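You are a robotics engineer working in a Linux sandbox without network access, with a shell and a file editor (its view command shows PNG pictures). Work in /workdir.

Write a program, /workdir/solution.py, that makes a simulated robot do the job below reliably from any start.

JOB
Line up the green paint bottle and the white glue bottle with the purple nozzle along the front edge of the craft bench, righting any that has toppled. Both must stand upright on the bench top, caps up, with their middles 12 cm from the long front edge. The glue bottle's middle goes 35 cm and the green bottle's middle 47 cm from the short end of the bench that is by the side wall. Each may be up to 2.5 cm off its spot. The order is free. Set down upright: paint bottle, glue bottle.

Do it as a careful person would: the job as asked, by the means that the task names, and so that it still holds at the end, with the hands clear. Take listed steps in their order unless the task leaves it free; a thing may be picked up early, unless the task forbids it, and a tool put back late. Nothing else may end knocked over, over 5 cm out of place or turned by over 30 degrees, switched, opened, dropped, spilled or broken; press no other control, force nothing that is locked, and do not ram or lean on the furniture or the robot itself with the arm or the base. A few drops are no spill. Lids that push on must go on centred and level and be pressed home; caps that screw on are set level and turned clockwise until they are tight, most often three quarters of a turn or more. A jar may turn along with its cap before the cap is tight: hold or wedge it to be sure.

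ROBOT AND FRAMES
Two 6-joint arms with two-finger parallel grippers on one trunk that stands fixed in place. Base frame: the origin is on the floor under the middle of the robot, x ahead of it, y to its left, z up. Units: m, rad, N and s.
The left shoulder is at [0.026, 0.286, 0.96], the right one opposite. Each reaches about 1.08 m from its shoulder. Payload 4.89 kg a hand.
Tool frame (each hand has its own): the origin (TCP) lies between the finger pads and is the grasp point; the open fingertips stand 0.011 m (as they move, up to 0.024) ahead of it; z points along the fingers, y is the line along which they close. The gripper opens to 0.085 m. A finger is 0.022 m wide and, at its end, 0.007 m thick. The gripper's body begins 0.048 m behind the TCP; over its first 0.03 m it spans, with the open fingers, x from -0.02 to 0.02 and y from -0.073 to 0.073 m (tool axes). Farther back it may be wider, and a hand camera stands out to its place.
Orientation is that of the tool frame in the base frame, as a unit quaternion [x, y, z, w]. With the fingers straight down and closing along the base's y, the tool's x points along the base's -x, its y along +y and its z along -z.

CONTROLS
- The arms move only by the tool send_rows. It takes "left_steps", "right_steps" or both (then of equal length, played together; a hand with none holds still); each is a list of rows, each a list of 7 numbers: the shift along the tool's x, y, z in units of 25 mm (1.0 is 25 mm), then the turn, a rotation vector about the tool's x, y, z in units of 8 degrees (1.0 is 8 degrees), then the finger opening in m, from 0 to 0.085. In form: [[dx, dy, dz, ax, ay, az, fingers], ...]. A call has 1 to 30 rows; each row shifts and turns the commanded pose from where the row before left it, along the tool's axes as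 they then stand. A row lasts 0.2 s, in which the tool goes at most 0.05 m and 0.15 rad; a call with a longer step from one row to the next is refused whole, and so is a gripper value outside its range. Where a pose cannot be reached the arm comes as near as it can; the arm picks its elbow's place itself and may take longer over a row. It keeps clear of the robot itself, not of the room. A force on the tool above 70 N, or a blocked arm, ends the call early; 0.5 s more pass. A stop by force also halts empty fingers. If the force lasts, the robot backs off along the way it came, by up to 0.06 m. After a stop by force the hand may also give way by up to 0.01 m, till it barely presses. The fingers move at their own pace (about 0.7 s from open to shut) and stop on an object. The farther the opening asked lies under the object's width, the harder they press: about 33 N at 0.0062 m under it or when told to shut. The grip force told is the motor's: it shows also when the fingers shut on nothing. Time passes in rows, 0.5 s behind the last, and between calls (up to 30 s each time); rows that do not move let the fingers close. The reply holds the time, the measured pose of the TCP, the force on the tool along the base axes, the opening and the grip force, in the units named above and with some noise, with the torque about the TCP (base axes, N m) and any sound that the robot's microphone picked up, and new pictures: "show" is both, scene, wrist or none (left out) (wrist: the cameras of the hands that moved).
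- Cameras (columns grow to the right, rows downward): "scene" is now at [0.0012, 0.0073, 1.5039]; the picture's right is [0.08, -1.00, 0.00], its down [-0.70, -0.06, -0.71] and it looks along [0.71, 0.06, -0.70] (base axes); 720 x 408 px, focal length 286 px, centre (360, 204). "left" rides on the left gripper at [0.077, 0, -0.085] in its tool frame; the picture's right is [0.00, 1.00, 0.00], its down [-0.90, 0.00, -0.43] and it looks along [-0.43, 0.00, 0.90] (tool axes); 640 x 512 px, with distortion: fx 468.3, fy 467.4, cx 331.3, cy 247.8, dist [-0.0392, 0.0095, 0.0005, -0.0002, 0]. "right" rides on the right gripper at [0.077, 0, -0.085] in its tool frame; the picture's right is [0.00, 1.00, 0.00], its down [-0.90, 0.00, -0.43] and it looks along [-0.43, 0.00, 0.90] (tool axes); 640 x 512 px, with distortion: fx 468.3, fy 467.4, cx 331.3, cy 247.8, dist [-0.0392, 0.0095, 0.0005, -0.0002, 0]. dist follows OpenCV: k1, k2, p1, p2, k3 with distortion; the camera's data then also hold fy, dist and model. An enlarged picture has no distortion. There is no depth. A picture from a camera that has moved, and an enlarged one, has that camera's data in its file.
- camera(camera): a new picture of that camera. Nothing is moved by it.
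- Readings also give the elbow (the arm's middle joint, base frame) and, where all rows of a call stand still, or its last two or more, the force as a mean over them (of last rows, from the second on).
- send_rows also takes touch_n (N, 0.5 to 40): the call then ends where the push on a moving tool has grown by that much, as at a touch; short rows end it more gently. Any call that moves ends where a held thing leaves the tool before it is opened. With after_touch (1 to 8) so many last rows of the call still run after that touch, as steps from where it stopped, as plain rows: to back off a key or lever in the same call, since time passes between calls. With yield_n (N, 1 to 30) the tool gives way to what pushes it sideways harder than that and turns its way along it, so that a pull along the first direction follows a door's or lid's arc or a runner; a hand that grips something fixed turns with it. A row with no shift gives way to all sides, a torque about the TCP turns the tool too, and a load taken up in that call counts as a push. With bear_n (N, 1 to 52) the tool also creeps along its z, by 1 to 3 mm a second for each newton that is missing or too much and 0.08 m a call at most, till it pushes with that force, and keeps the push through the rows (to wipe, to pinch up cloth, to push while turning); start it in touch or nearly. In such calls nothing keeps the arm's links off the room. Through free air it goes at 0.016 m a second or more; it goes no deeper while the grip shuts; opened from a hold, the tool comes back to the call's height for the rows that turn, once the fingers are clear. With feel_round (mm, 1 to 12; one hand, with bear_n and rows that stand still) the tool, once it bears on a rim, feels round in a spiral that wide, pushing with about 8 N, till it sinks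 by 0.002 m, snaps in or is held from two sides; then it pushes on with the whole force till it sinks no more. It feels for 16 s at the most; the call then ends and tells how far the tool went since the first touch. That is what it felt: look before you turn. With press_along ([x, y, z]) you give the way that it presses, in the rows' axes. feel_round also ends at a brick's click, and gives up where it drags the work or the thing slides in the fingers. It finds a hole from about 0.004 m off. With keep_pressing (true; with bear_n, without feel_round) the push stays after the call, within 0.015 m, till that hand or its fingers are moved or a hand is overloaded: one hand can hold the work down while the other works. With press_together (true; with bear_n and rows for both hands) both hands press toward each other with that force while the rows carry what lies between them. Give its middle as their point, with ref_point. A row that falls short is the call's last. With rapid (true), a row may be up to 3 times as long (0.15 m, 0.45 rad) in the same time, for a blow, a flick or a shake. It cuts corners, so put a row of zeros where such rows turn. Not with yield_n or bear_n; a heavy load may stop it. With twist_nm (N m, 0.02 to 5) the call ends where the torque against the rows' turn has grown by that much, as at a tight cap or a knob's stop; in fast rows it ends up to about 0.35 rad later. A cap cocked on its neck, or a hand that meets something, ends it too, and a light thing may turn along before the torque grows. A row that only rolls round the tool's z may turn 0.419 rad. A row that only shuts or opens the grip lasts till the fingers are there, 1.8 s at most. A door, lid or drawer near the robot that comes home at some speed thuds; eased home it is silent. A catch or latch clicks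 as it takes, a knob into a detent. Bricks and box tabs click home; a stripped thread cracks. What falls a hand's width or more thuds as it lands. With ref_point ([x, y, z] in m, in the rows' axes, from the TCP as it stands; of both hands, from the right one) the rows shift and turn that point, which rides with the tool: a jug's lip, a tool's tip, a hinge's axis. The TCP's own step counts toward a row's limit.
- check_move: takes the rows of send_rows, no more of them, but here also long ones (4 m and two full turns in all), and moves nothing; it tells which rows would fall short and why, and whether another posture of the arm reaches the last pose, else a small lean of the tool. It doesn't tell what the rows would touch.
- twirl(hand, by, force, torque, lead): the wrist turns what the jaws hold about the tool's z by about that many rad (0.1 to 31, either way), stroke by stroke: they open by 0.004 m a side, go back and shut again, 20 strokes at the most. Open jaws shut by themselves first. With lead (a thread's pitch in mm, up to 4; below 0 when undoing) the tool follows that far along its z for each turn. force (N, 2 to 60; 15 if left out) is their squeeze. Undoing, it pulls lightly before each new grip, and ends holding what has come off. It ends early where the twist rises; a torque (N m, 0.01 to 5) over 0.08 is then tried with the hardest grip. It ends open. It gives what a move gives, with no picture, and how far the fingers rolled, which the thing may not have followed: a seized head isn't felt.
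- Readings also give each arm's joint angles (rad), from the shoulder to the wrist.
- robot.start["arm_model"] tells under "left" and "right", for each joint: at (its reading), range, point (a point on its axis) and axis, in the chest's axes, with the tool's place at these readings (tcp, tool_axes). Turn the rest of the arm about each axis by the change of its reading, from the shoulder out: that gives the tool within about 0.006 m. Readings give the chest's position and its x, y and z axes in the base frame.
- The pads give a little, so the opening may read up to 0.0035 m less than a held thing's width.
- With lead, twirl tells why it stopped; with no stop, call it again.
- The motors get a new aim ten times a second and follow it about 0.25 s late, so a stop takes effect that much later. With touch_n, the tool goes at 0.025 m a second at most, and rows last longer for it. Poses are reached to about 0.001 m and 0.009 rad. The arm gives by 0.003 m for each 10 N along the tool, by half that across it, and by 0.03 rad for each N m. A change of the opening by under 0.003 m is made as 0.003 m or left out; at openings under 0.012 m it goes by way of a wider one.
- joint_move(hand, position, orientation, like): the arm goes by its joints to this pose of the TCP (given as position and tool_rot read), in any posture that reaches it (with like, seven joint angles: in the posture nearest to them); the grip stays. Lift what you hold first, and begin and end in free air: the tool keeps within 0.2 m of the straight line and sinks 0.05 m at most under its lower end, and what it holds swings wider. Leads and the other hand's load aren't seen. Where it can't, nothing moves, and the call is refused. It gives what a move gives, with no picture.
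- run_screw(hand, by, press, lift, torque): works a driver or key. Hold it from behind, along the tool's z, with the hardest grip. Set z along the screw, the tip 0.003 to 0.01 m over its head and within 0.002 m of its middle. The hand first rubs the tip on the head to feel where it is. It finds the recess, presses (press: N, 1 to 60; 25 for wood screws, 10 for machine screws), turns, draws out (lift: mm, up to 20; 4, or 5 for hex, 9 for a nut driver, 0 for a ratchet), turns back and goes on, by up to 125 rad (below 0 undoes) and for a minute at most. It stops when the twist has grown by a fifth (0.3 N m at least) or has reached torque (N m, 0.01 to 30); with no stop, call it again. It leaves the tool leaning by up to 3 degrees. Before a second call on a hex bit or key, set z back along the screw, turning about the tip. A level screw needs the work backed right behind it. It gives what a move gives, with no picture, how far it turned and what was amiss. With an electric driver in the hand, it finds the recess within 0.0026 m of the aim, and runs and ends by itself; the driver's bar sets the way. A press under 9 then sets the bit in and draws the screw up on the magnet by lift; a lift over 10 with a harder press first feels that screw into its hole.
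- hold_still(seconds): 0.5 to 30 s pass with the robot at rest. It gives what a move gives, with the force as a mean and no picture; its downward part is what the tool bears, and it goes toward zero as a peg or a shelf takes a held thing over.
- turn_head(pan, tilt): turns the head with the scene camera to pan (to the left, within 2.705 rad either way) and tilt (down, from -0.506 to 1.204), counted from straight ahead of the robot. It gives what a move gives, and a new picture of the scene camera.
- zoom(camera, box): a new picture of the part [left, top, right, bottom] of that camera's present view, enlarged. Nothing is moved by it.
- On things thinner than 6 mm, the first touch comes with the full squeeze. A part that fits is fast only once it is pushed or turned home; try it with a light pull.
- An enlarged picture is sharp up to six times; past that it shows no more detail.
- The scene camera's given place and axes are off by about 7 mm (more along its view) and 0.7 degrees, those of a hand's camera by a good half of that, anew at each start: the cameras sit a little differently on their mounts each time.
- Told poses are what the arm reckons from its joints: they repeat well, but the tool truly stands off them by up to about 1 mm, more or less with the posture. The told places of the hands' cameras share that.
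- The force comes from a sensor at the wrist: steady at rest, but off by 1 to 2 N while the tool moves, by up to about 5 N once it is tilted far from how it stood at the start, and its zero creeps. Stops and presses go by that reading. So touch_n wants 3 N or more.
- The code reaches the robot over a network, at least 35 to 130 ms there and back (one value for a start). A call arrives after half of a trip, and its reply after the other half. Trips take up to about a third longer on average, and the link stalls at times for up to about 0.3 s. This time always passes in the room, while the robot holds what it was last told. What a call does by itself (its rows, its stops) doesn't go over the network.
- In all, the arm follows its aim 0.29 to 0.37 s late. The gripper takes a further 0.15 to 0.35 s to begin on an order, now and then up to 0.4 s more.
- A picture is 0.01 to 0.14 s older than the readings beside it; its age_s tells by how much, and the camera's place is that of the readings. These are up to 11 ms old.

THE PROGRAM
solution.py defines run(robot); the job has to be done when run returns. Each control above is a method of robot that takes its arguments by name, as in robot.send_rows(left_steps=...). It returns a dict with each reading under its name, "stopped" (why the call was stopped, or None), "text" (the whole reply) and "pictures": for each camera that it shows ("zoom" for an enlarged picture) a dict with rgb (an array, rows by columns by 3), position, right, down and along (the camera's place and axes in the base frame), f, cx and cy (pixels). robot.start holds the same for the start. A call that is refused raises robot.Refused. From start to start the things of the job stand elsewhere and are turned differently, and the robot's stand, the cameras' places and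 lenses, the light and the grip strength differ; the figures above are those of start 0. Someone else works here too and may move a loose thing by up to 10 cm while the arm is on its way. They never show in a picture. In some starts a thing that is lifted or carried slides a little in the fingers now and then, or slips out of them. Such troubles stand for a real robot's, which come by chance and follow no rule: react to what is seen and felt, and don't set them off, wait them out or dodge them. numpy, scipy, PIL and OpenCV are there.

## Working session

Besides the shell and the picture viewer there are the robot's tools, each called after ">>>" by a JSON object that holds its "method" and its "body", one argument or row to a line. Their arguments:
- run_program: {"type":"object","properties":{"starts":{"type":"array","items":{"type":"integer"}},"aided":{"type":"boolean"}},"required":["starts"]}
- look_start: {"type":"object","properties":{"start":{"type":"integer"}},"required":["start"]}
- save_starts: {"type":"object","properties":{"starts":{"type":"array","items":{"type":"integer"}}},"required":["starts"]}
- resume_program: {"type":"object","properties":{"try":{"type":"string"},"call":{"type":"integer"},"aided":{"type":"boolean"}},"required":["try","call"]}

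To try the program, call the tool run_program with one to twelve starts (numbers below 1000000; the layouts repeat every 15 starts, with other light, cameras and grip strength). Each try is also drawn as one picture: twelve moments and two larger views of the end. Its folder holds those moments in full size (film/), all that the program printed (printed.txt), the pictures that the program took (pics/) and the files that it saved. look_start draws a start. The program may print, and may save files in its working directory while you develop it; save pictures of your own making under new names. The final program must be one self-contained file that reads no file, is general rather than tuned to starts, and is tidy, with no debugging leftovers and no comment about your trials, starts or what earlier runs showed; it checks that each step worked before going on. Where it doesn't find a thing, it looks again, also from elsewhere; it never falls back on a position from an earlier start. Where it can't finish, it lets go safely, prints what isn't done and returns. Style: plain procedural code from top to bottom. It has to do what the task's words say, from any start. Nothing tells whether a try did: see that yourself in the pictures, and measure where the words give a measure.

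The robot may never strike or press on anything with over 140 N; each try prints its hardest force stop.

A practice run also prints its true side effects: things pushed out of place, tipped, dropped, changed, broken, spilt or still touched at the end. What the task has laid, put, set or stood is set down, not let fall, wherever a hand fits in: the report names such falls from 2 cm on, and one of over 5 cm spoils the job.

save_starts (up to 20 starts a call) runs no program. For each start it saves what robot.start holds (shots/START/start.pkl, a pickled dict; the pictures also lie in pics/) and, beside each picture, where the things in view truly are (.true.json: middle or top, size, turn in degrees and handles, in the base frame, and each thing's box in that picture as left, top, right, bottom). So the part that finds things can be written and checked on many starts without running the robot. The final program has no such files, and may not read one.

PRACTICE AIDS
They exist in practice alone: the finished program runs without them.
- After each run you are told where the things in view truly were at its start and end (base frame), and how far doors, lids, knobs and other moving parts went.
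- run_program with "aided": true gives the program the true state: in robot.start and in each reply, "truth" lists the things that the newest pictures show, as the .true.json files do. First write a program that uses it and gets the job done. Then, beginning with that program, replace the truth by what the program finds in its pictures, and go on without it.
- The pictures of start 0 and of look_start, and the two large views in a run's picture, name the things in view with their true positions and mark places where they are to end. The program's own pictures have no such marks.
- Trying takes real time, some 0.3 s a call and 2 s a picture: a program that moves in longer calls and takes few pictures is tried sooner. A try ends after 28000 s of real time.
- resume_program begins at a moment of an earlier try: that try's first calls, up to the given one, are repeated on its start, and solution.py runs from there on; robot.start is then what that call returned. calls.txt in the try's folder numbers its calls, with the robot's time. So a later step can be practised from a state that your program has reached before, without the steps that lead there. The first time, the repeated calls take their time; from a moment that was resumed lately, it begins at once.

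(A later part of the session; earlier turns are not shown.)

View /tmp/m0.png

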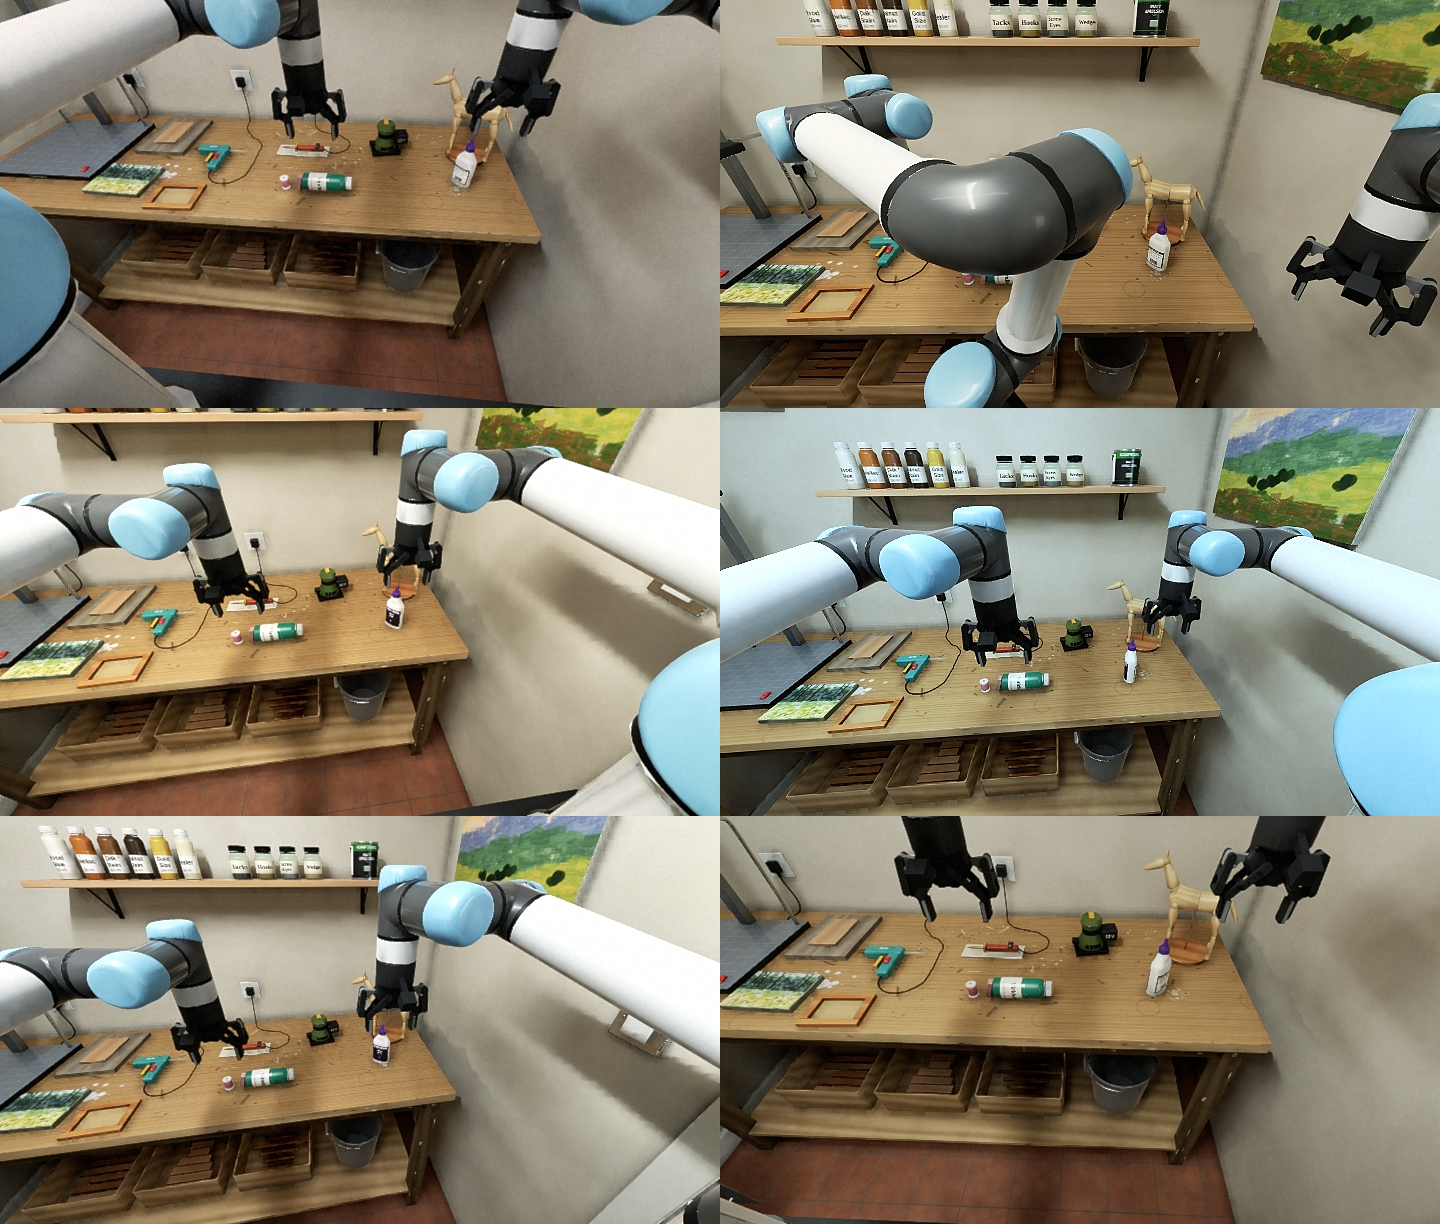

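View /tmp/m1.png

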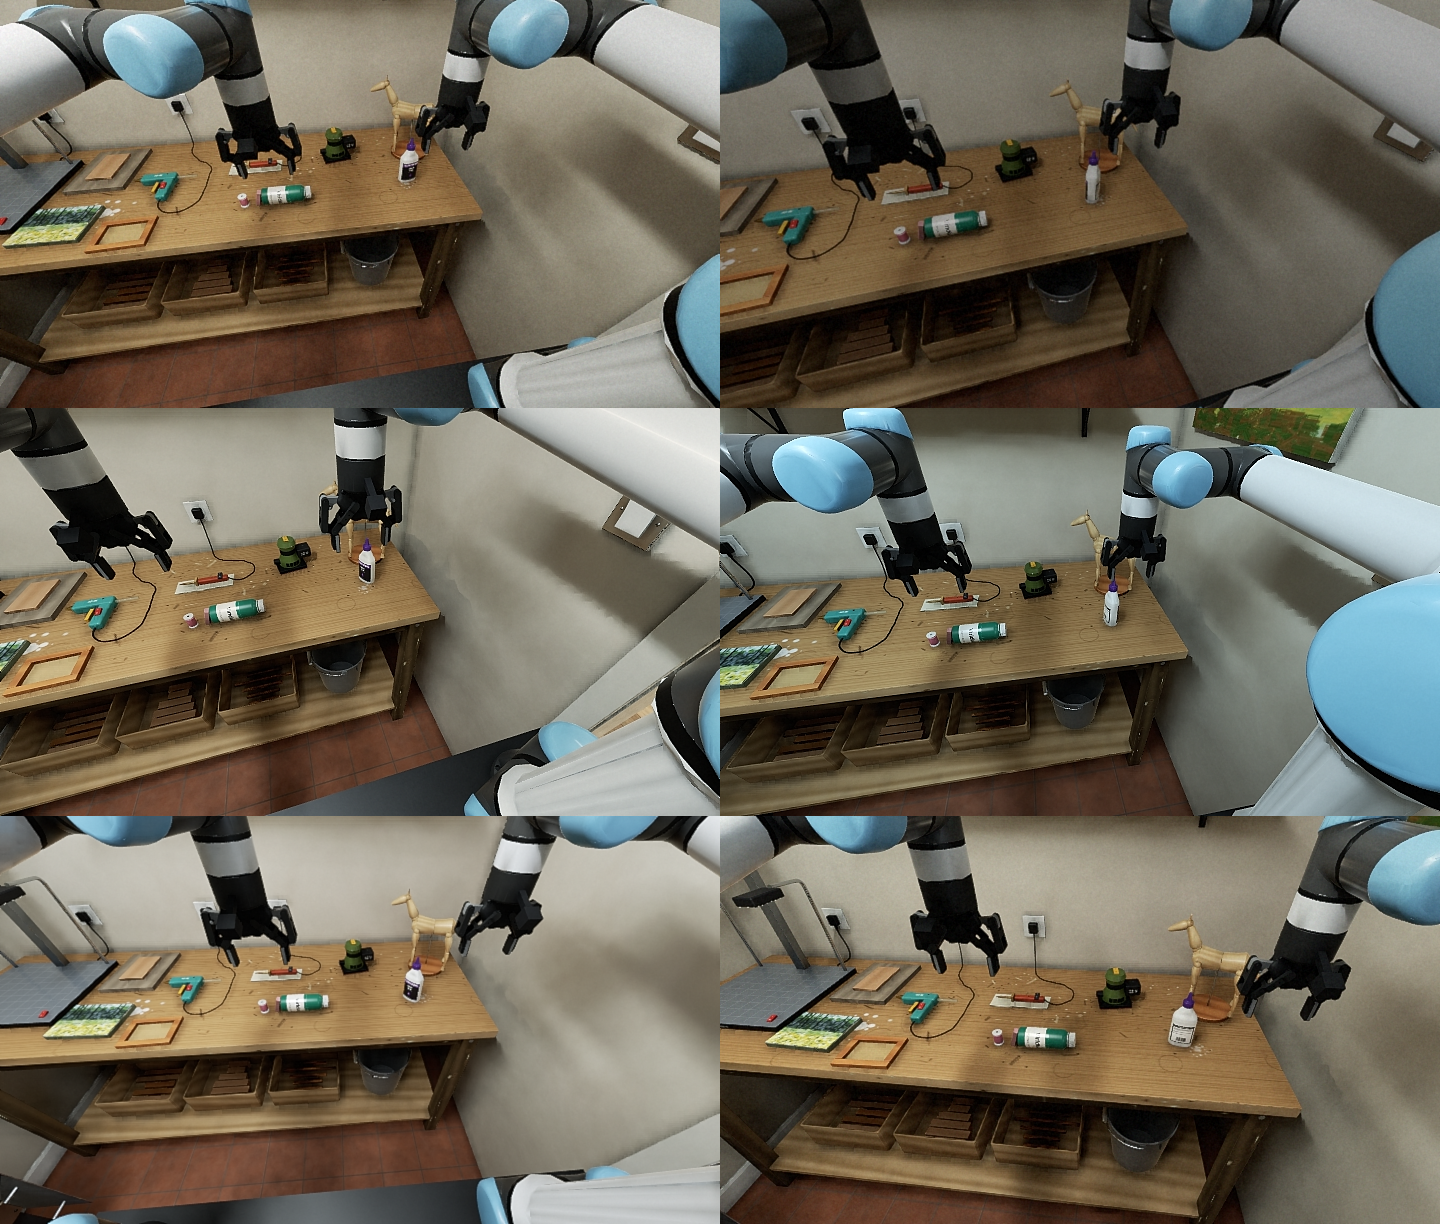

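View /tmp/m2.png

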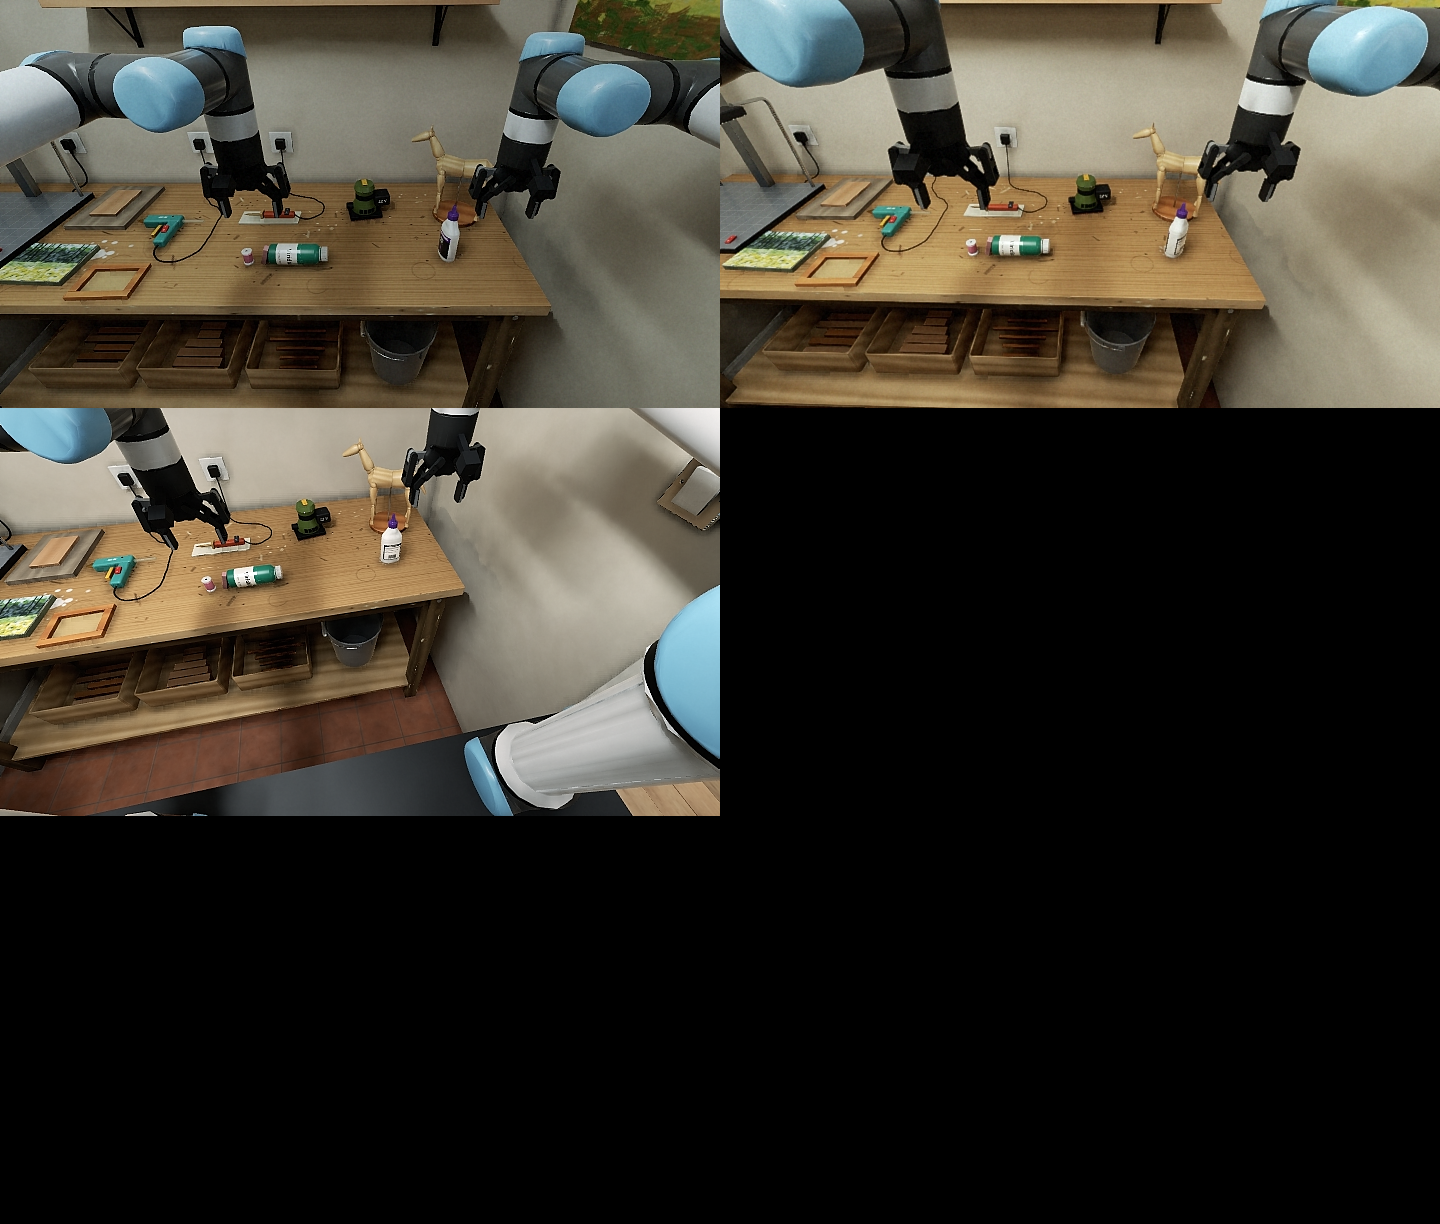

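```bash
cd /workdir; python3 -c "
from PIL import Image
for c in ['left','right']:
    im=Image.new('RGB',(480*4,384*4))
    for i in range(15):
        im.paste(Image.open(f'/workdir/shots/{i}/pics/000_{c}.png').resize((480,384),Image.LANCZOS),((i%4)*480,(i//4)*384))
    im.save(f'/tmp/{c}.png')
"
```

```text
(no output)
```

View /tmp/left.png

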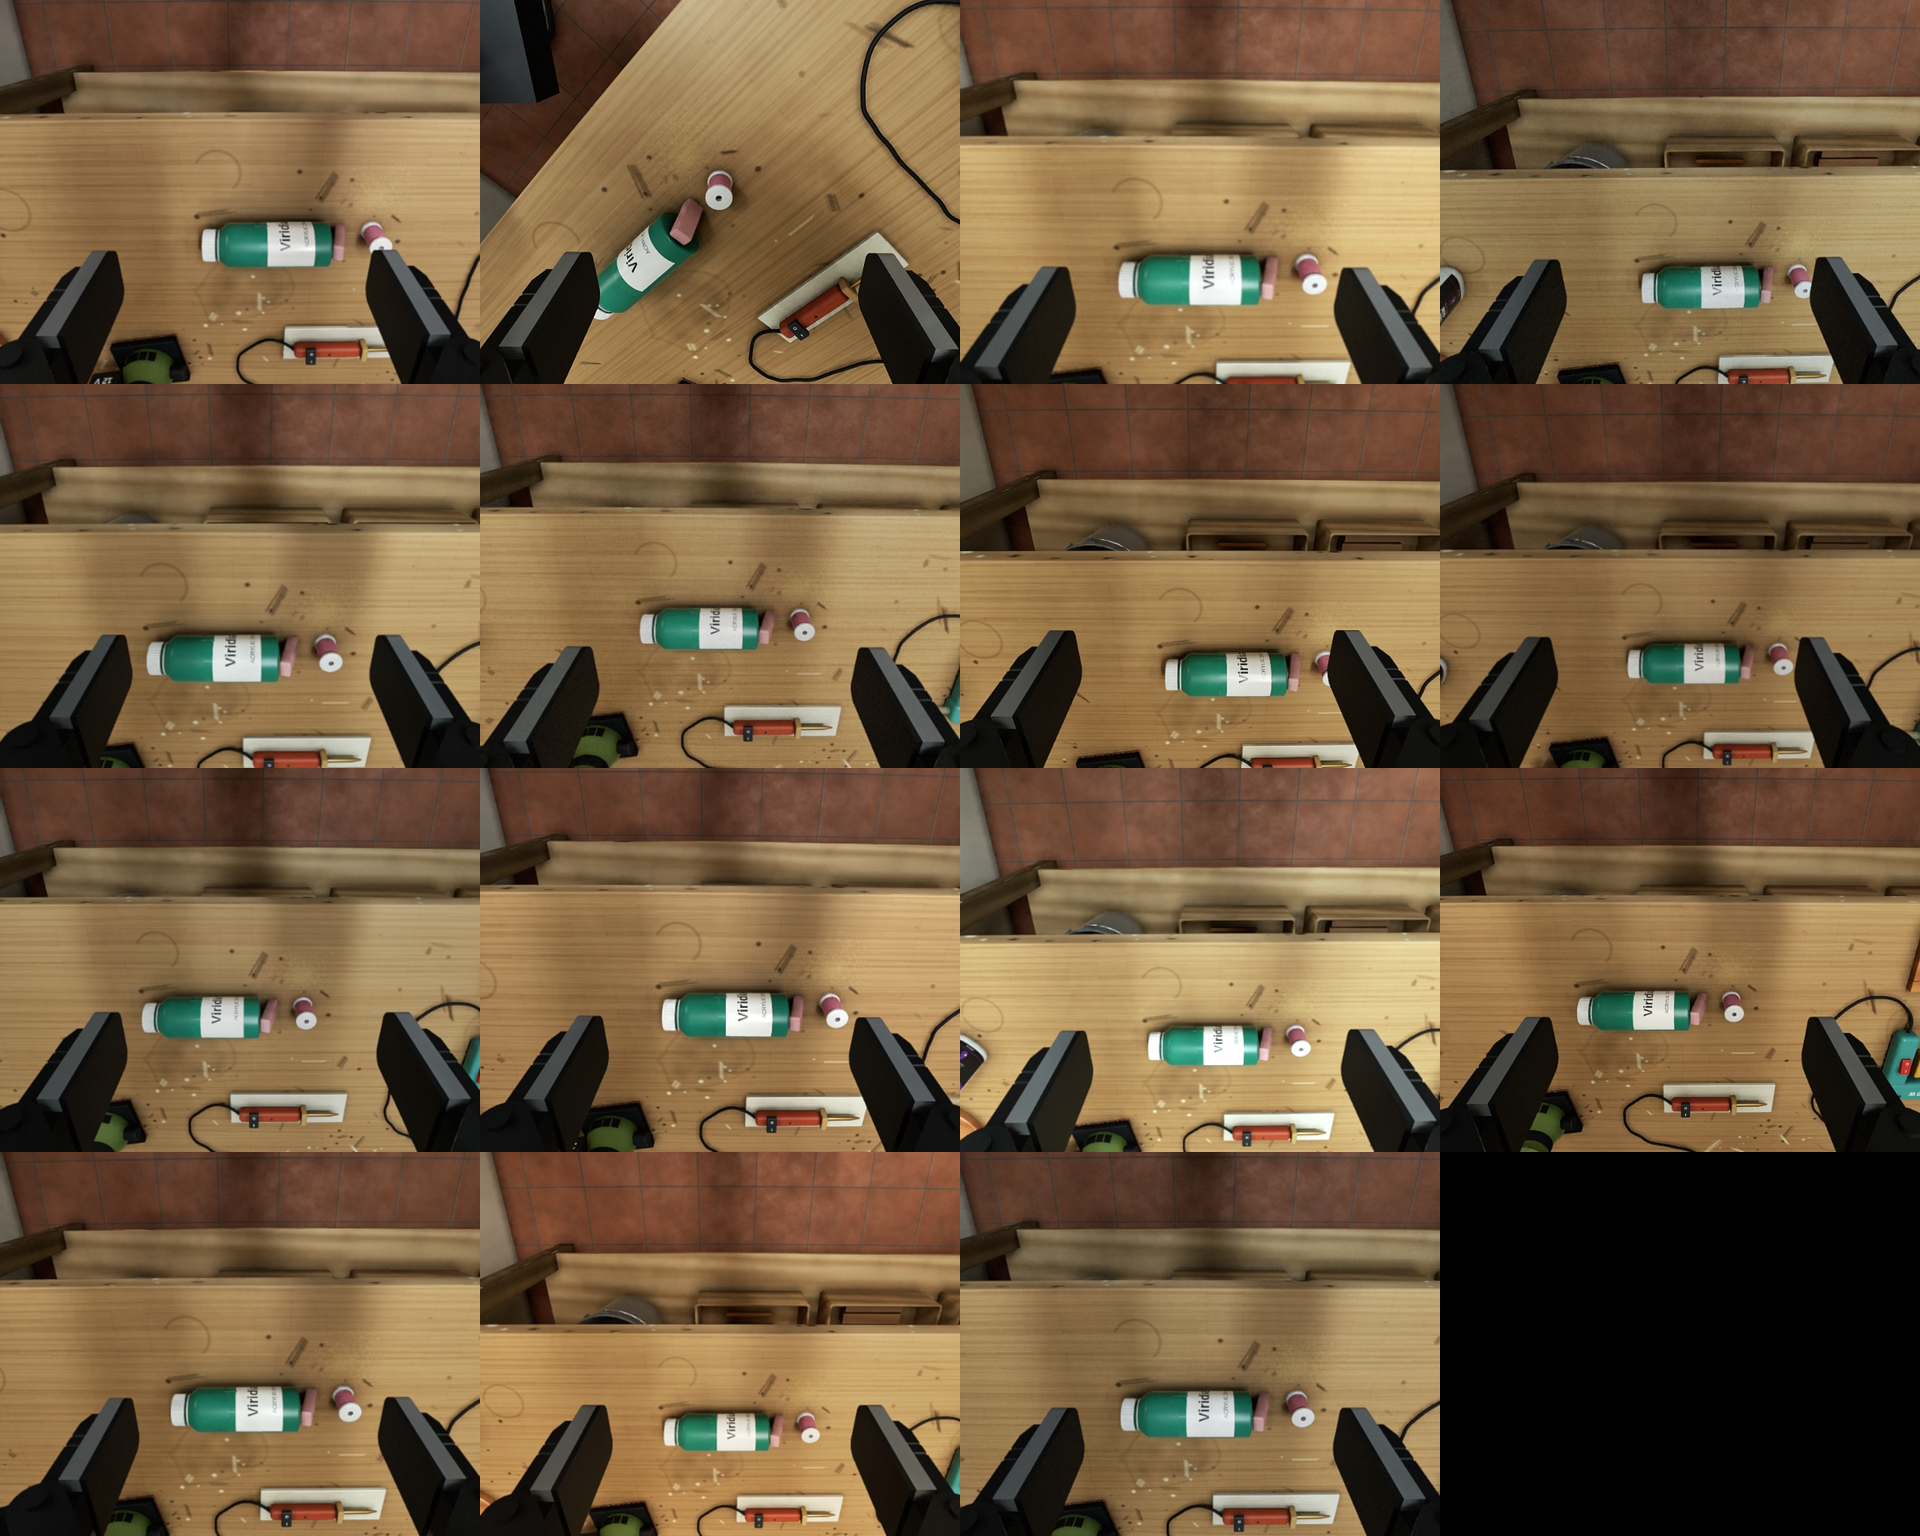

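View /tmp/right.png

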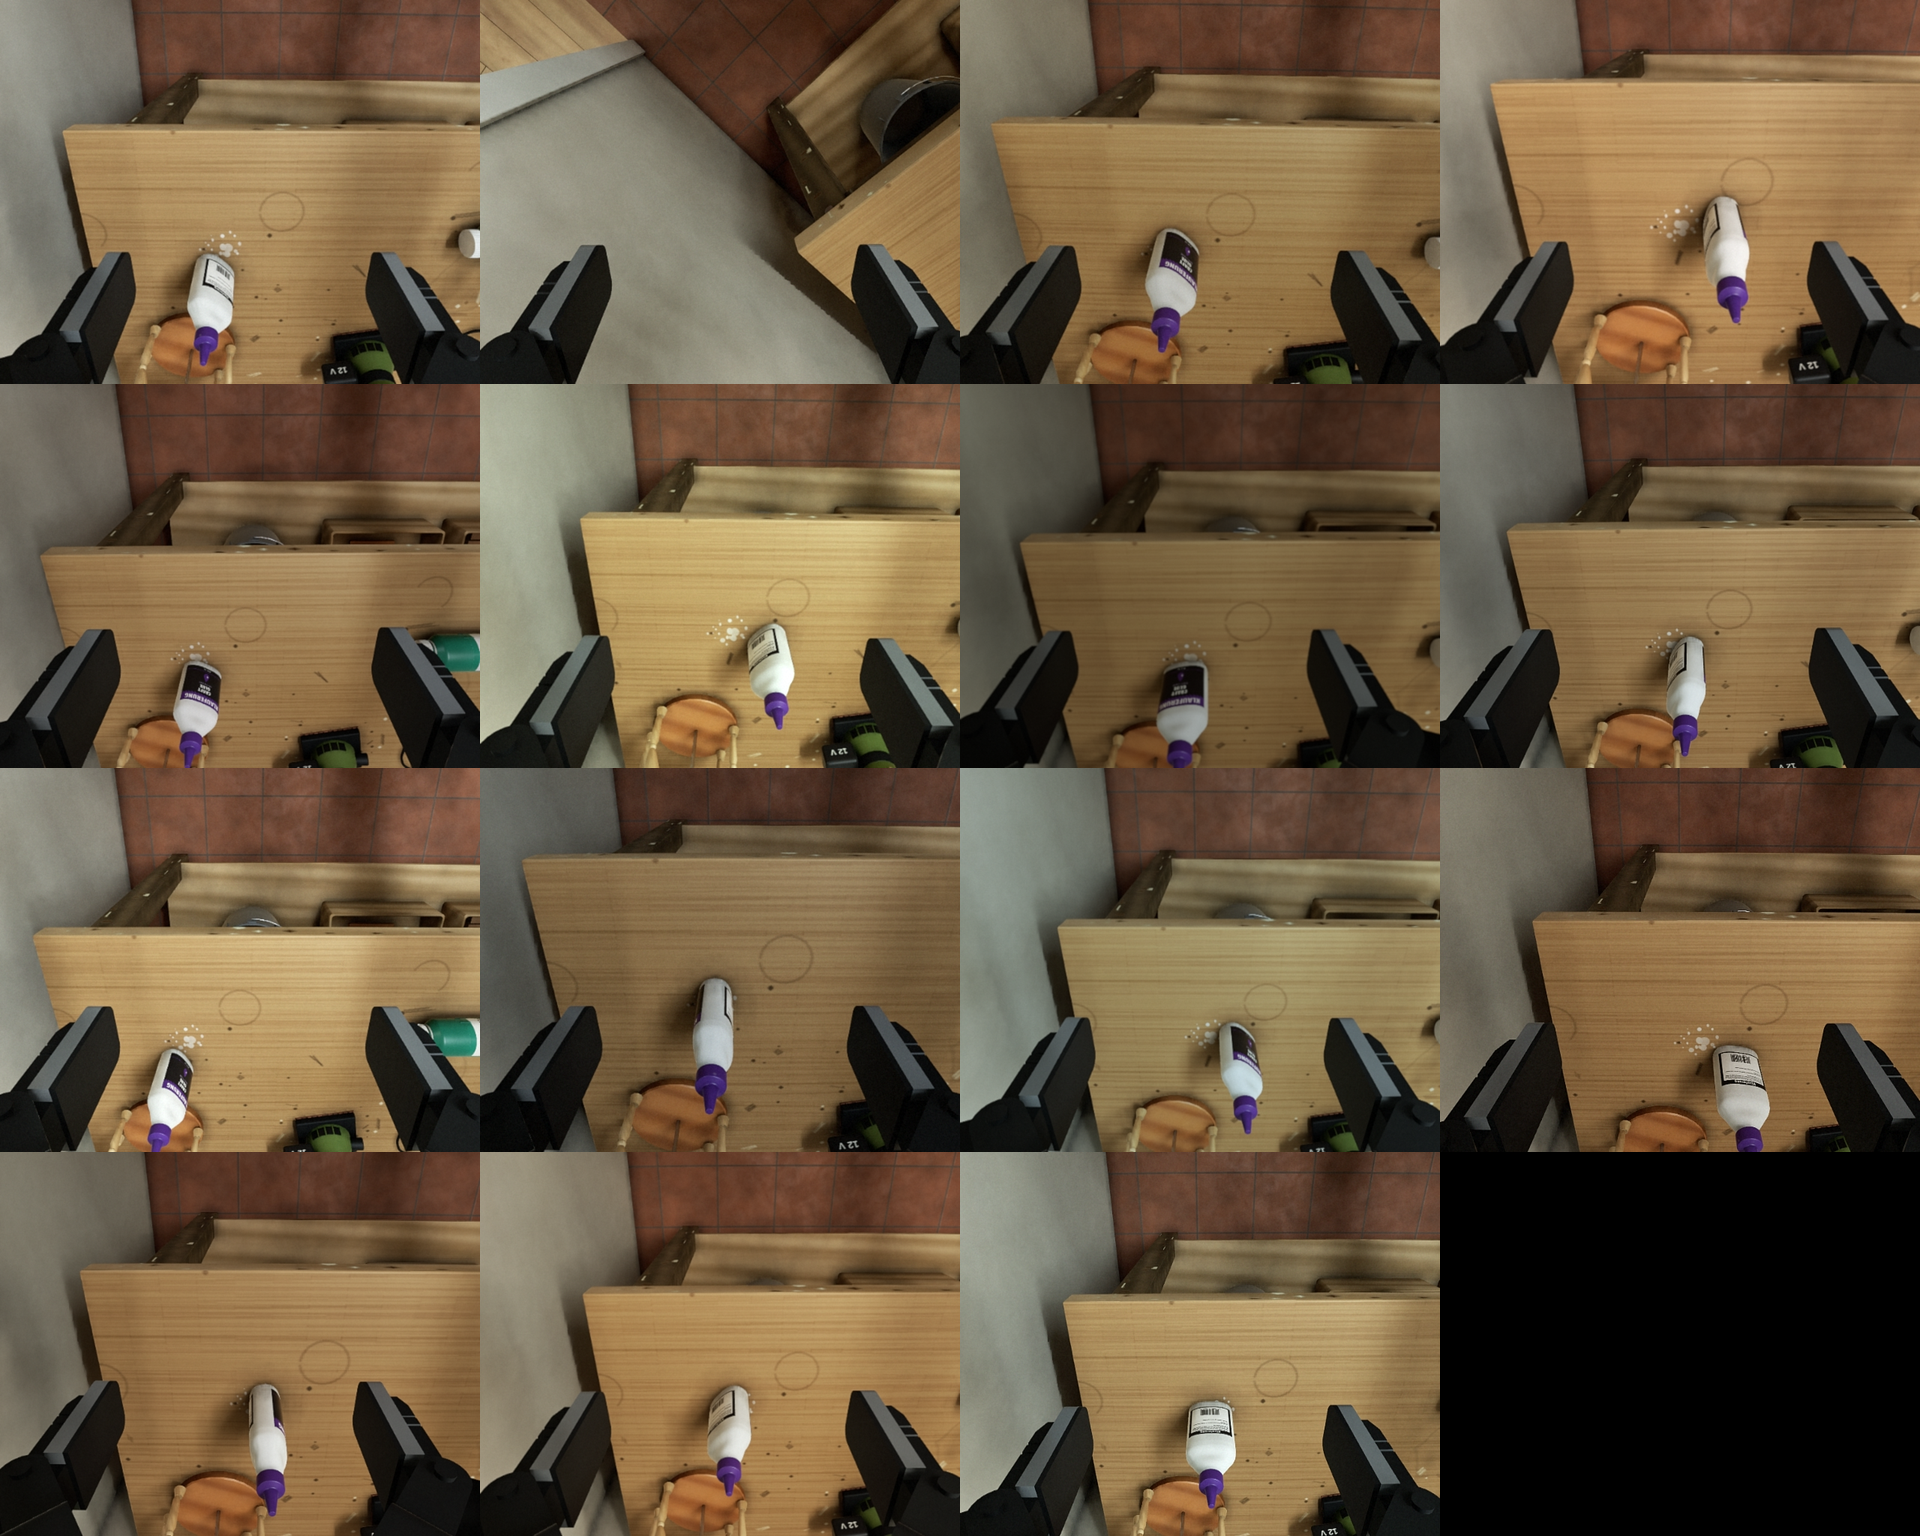

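>>> {"method": "look_start", "body": {
  "start": 1
}}

```text
time: 0.0
left_position: [0.1461, 0.7911, 1.146]
left_tool_rot: [0.001, 1.0, 0.0, -0.001]
left_ft_force: [0.0, 0.0, 0.0]
left_wrist_torque: [0.0, 0.0, 0.0]
left_gripper_width: 0.0851
left_grasp_force: 0.0
left_joint angles: [-1.702, -0.323, 0.0, 1.829, 1.508, 1.573, -1.702]
left_elbow: [0.0839, 0.2872, 1.363]
right_position: [0.474, 0.0142, 1.168]
right_tool_rot: [0.0, 1.0, 0.0, 0.0]
right_ft_force: [0.0, 0.0, 0.0]
right_wrist_torque: [0.0, 0.0, 0.0]
right_gripper_width: 0.0851
right_grasp_force: 0.0
right_joint angles: [0.583, 0.223, 0.0, 1.257, 1.48, 1.571, 0.583]
right_elbow: [0.135, -0.3619, 1.3741]
chest position: [-0.0, 0.0, 0.96]
chest axes: [[1.0, 0.0002, 0.0], [-0.0002, 1.0, 0.0], [0.0, 0.0, 1.0]]
head pan, tilt: [0.771, 0.522]
pictures: runs/002_start1/pics/000_scene.png, runs/002_start1/pics/000_right.png, runs/002_start1/pics/000_left.png
```

View /workdir/runs/002_start1/pics/000_scene.png

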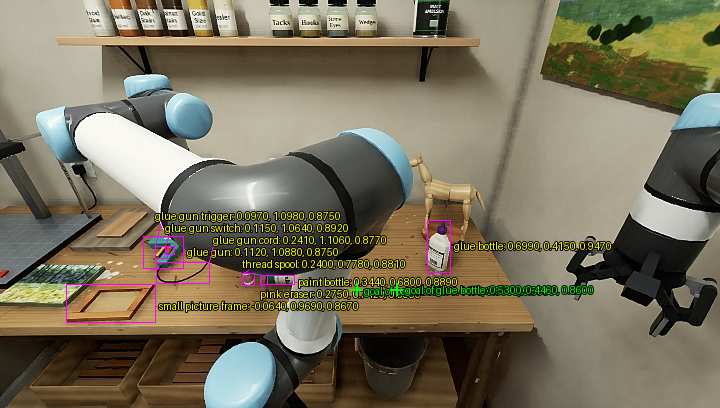

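```bash
cd /workdir; python3 -c "
from PIL import Image
im=Image.open('shots/1/pics/000_left.png').crop((130,180,400,440)).resize((1080,1040),Image.LANCZOS); im.save('/tmp/a.png')
im=Image.open('start0/pics/000_right.png').crop((400,260,640,360)).resize((960,400),Image.LANCZOS); im.save('/tmp/b.png')
"; ls runs runs/*
```

```text
runs:
002_start1

runs/002_start1:
pics
```

View /tmp/a.png

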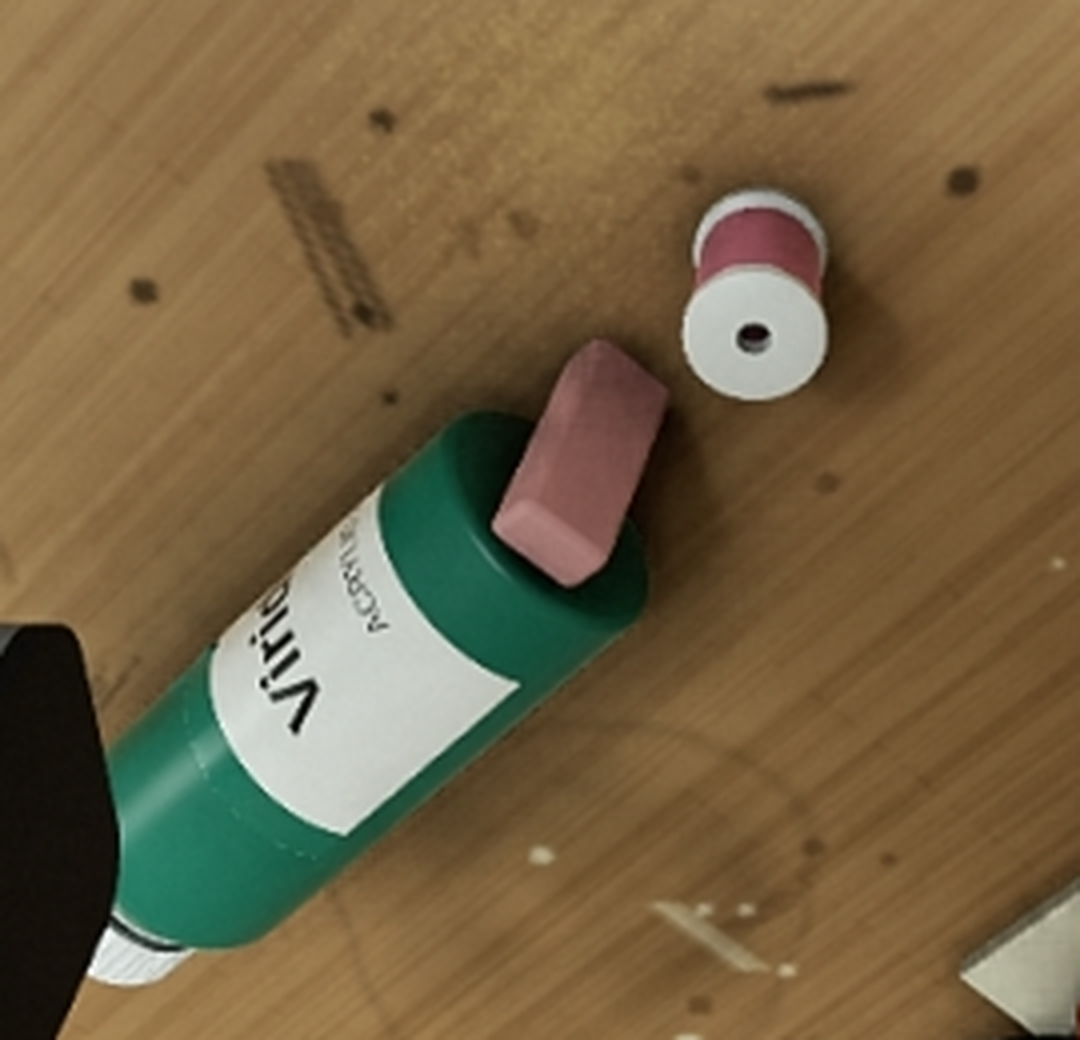

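```bash
mkdir -p /workdir/dev && cd /workdir && cat > dev/base.py <<'EOF'
import numpy as np, cv2, pickle
from scipy.spatial.transform import Rotation
UP=np.array([0,0,1.])
def unit(v):
    v=np.asarray(v,float); return v/np.linalg.norm(v)
def pose(r,h):
    return np.array(r[h+'_position']), Rotation.from_quat(r[h+'_tool_rot']).as_matrix()
def frame(z,x):
    z=unit(z); y=unit(np.cross(z,x)); return np.column_stack([np.cross(y,z),y,z])
def rows_for(p,R,way,grip,step=0.04,turn=0.12):
    rows=[]
    for p1,R1 in way:
        rv=Rotation.from_matrix(R.T@R1).as_rotvec()
        n=max(1,int(np.ceil(max(np.linalg.norm(p1-p)/step,np.linalg.norm(rv)/turn))))
        for i in range(n):
            Ri=R@Rotation.from_rotvec(rv*i/n).as_matrix()
            rows.append([*(Ri.T@(p1-p)/n/0.025),*(rv/n/np.radians(8)),grip])
        p,R=p1,R1
    return [[float(v) for v in r] for r in rows]
S={}
def brief(r,h):
    return f"t={r['time']} p={r[h+'_position']} F={r[h+'_ft_force']} T={r[h+'_wrist_torque']} w={r[h+'_gripper_width']} g={r[h+'_grasp_force']} q={r[h+'_joint angles']} stop={r['stopped']}"
def go(robot,h,way,grip,step=0.04,turn=0.12,**kw):
    p,R=pose(S['r'],h)
    rows=rows_for(p,R,way,grip,step,turn)
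    for i in range(0,len(rows),30):
        S['r']=robot.send_rows(**{h+'_steps':rows[i:i+30]},**kw)
        print(h,brief(S['r'],h))
        if S['r']['stopped']: print(S['r']['text']); break
    return S['r']
def grip(robot,h,w):
    S['r']=robot.send_rows(**{h+'_steps':[[0,0,0,0,0,0,w]]*3}); print('grip',brief(S['r'],h)); return S['r']
def truth(r,name):
    t=r.get('truth')
    if isinstance(t,dict): t=t.get('things',t)
    for x in t or []:
        if x['name']==name: return x
EOF
cat dev/base.py > solution.py; cat >> solution.py <<'EOF'
def run(robot):
    S['r']=robot.start
    print(robot.start['truth'])
    b=truth(robot.start,'paint bottle'); c=np.array(b['centre'])
    g=truth(robot.start,'glue bottle'); gc=np.array(g['centre'])
    cap=np.array([0,-1.,0])
    # side look at the eraser
    z=unit([1,0,-0.9]); R=frame(z,[0,0,-1])
    go(robot,'left',[(np.array([0.62,0.28,0.99]),R)],0.085,show='wrist')
    r=robot.zoom(camera='left',box=[200,100,460,330])
    th=np.radians(25)
    z=-UP*np.cos(th)-cap*np.sin(th); R=frame(z,cap)
    p=c+cap*0.005-z*0.003
    go(robot,'right',[(np.array([0.35,-0.25,1.25]),frame(-UP,[-1,0,0]))],0.085)
    go(robot,'left',[(p-z*0.2,R)],0.085,show='both')
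    go(robot,'left',[(p-z*0.08,R)],0.085,show='wrist')
    go(robot,'left',[(p,R)],0.085,step=0.02,show='wrist')
    grip(robot,'left',0.05)
    r=robot.camera(camera='left'); print(r['truth'])
    p1=p+cap*0.02+UP*0.01
    r=go(robot,'left',[(p1,R)],0.05,step=0.01,show='both'); print(r['truth'])
    Q=Rotation.from_rotvec(np.cross(cap,UP)*np.pi/2).as_matrix()
    way=[]
    for a in np.linspace(0,1,7)[1:]:
        Qa=Rotation.from_rotvec(np.cross(cap,UP)*np.pi/2*a).as_matrix()
        zc=0.86+0.012+0.079*np.sin(a*np.pi/2)+0.029*np.cos(a*np.pi/2)
        cc=np.array([0.724,0.167,0])*(1-a)+np.array([0.69,0.01,0])*a+UP*zc
        way.append((cc+Qa@(p-c),Qa@R))
    print(robot.check_move(left_steps=rows_for(*pose(S['r'],'left'),way,0.05,1,1))['text'])
    r=go(robot,'left',way,0.05,show='both'); print(r['truth'])
    p2,R2=way[-1]
    r=go(robot,'left',[(p2-UP*0.03,R2)],0.05,step=0.003,touch_n=4,show='both'); print(r['truth'])
    grip(robot,'left',0.085)
    p3,R3=pose(S['r'],'left')
    go(robot,'left',[(p3-R3[:,2]*0.08,R3),(p3-R3[:,2]*0.08+UP*0.2,R3),(np.array([0.45,0.35,1.25]),frame(-UP,[-1,0,0]))],0.085,show='both')
    th=np.radians(20)
    z=np.array([np.sin(th),0,-np.cos(th)]); R=frame(z,[-1,0,0])
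    p=np.array([gc[0],gc[1],0.86+0.142])
    go(robot,'right',[(p-z*0.15,R)],0.085,show='both')
    go(robot,'right',[(p-z*0.06,R)],0.085,show='wrist')
    go(robot,'right',[(p,R)],0.085,step=0.02,show='wrist')
    grip(robot,'right',0.0)
    r=go(robot,'right',[(p+UP*0.012,R)],0.0,step=0.01,show='both'); print(r['truth'])
    p2=np.array([0.69,-0.11,p[2]+0.012])
    r=go(robot,'right',[(p2,R)],0.0,step=0.02,show='both'); print(r['truth'])
    r=go(robot,'right',[(p2-UP*0.03,R)],0.0,step=0.003,touch_n=4,show='both'); print(r['truth'])
    grip(robot,'right',0.085)
    p3,R3=pose(S['r'],'right')
    go(robot,'right',[(p3-R3[:,2]*0.15,R3)],0.085,show='both')
EOF
```

```text
(no output)
```

>>> {"method": "run_program", "body": {
  "starts": [0],
  "aided": true
}}

```text
start 0: the program ran to its end; ended at 44 s after 23 calls; force stops 0; side effects: rubber was pushed out of place; picture: runs/003_start0/film.png
truly, at the start (base frame, m): paint bottle middle [0.724, 0.187, 0.889], turned 180.0 degrees; craft bench top [0.875, 0.52, 0.86], turned -90.0 degrees; glue bottle middle [0.788, -0.264, 0.947], turned 44.0 degrees; bottle cap middle [0.724, 0.113, 0.889], turned 180.0 degrees; pink eraser middle [0.72, 0.28, 0.888], turned 92.0 degrees; thread spool middle [0.72, 0.331, 0.881], turned -90.0 degrees
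truly, at the end (base frame, m): paint bottle middle [0.69, 0.009, 0.939], turned -99.0 degrees; craft bench top [0.875, 0.52, 0.86], turned -90.0 degrees; glue bottle middle [0.69, -0.109, 0.947], turned 36.0 degrees; bottle cap middle [0.69, 0.009, 1.013], turned -99.0 degrees; horse near foreleg middle [0.943, -0.244, 0.995], turned to -0.0 degrees (shut -40.0, open 70.0); horse neck middle [0.986, -0.225, 1.101], turned to -0.0 degrees (shut -70.0, open 15.0); sander switch middle [0.974, -0.001, 0.978], turned to -12.0 degrees (shut -12.0, open 12.0); horse near hindleg middle [0.9, -0.363, 0.995], turned to 0.0 degrees (shut -40.0, open 70.0); horse near fore cannon middle [0.943, -0.244, 0.914], turned to -0.0 degrees (shut -80.0, open 20.0); wooden model horse middle [0.954, -0.313, 0.969], turned -110.0 degrees; palm sander middle [0.977, -0.011, 0.917], turned -80.0 degrees; horse tail middle [0.919, -0.41, 1.027], turned to 0.0 degrees (shut -70.0, open 10.0); horse near hind cannon middle [0.898, -0.368, 0.914], turned to -0.0 degrees (shut -80.0, open 20.0)
truly, parts that move: pyrography pen switch turns from -12 (shut) to 12 (open) degrees: -12 at the start, -12 to -12 on the way, -12 at the end; horse head turns from -30 (shut) to 30 (open) degrees: -0 at the start, -0 to -0 on the way, -0 at the end; horse near foreleg turns from -40 (shut) to 70 (open) degrees: -0 at the start, -0 to -0 on the way, -0 at the end; horse neck turns from -70 (shut) to 15 (open) degrees: -0 at the start, -0 to -0 on the way, -0 at the end; horse near fore cannon turns from -80 (shut) to 20 (open) degrees: -0 at the start, -0 to -0 on the way, -0 at the end; horse off fore cannon turns from -80 (shut) to 20 (open) degrees: -0 at the start, -0 to -0 on the way, -0 at the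 end; horse near hindleg turns from -40 (shut) to 70 (open) degrees: 0 at the start, 0 to 0 on the way, 0 at the end; horse tail turns from -70 (shut) to 10 (open) degrees: 0 at the start, 0 to 0 on the way, 0 at the end
ht_wrist_torque: [0.06, 0.01, 0.03]
right_gripper_width: 0.0291
right_grasp_force: 32.1
right_joint angles: [0.3, 0.386, 0.0, 1.58, 2.295, 1.67, 0.286]
right_elbow: [0.2109, -0.3659, 1.3539]
right joints allow a turn about the tool's z of: [2.618, -3.316]
chest position: [-0.0001, -0.0001, 0.9599]
chest axes: [[1.0, 0.0, 0.0], [0.0, 1.0, 0.0], [0.0, 0.0, 1.0]]
head pan, tilt: [0.084, 0.778]
stopped in row 6 (right hand): the force on the tool changed by as much as was asked; the commanded pose now lies on the row's line, as far along as the tool got
[{'name': 'paint bottle', 'centre': [0.69, 0.009, 0.939], 'size': [0.058, 0.058, 0.158], 'yaw': -99.0, 'tilt': 0, 'foot_top_z': [0.86, 1.018]}, {'name': 'craft bench', 'top': [0.875, 0.52, 0.86], 'size': [1.92, 0.58], 'yaw': -90.0}, {'name': 'glue bottle', 'centre': [0.69, -0.109, 0.948], 'size': [0.066, 0.042, 0.175], 'yaw': 36.0, 'tilt': 1, 'foot_top_z': [0.86, 1.036]}, {'name': 'bottle cap', 'centre': [0.69, 0.009, 1.013], 'size': [0.04, 0.04, 0.016], 'yaw': -99.0, 'tilt': 0, 'foot_top_z': [1.005, 1.021]}, {'name': 'horse near fore cannon', 'centre': [0.943, -0.244, 0.914], 'handles': [[0.943, -0.244, 0.925]], 'moves': 'turns', 'axis': [0.94, -0.34, 0.0], 'pivot': [0.943, -0.244, 0.956], 'now': -0.0, 'shut_open': [-80.0, 20.0]}, {'name': 'palm sander', 'centre': [0.977, -0.011, 0.917], 'size': [0.148, 0.1, 0.115], 'yaw': -80.0, 'tilt': 0, 'foot_top_z': [0.86, 0.975]}, {'name': 'wooden model horse', 'centre': [0.954, -0.313, 0.969], 'size': [0.159, 0.15, 0.218], 'yaw': -110.0, 'tilt': 0, 'foot_top_z': [0.86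, 1.078]}, {'name': 'horse near hind cannon', 'centre': [0.898, -0.368, 0.914], 'handles': [[0.898, -0.368, 0.925]], 'moves': 'turns', 'axis': [0.94, -0.34, 0.0], 'pivot': [0.898, -0.368, 0.956], 'now': -0.0, 'shut_open': [-80.0, 20.0]}, {'name': 'pink eraser', 'centre': [0.72, 0.257, 0.867], 'size': [0.055, 0.022, 0.014], 'yaw': 91.0, 'tilt': 180, 'foot_top_z': [0.86, 0.874]}, {'name': 'horse off hind cannon', 'centre': [0.962, -0.391, 0.914], 'handles': [[0.961, -0.392, 0.925]], 'moves': 'turns', 'axis': [0.94, -0.34, 0.0], 'pivot': [0.961, -0.392, 0.956], 'now': -0.0, 'shut_open': [-80.0, 20.0]}]
grip t=42.1 p=[0.6908, -0.1093, 1.0073] F=[-0.1, -1.1, -0.3] T=[0.16, -0.02, 0.03] w=0.0848 g=0.0 q=[0.304, 0.387, 0.0, 1.578, 2.293, 1.677, 0.288] stop=None
right t=43.6 p=[0.6391, -0.1087, 1.1483] F=[1.0, -0.7, 0.1] T=[0.1, 0.14, 0.02] w=0.0848 g=0.0 q=[0.332, 0.204, 0.0, 1.449, 1.979, 1.686, 0.314] stop=None
```

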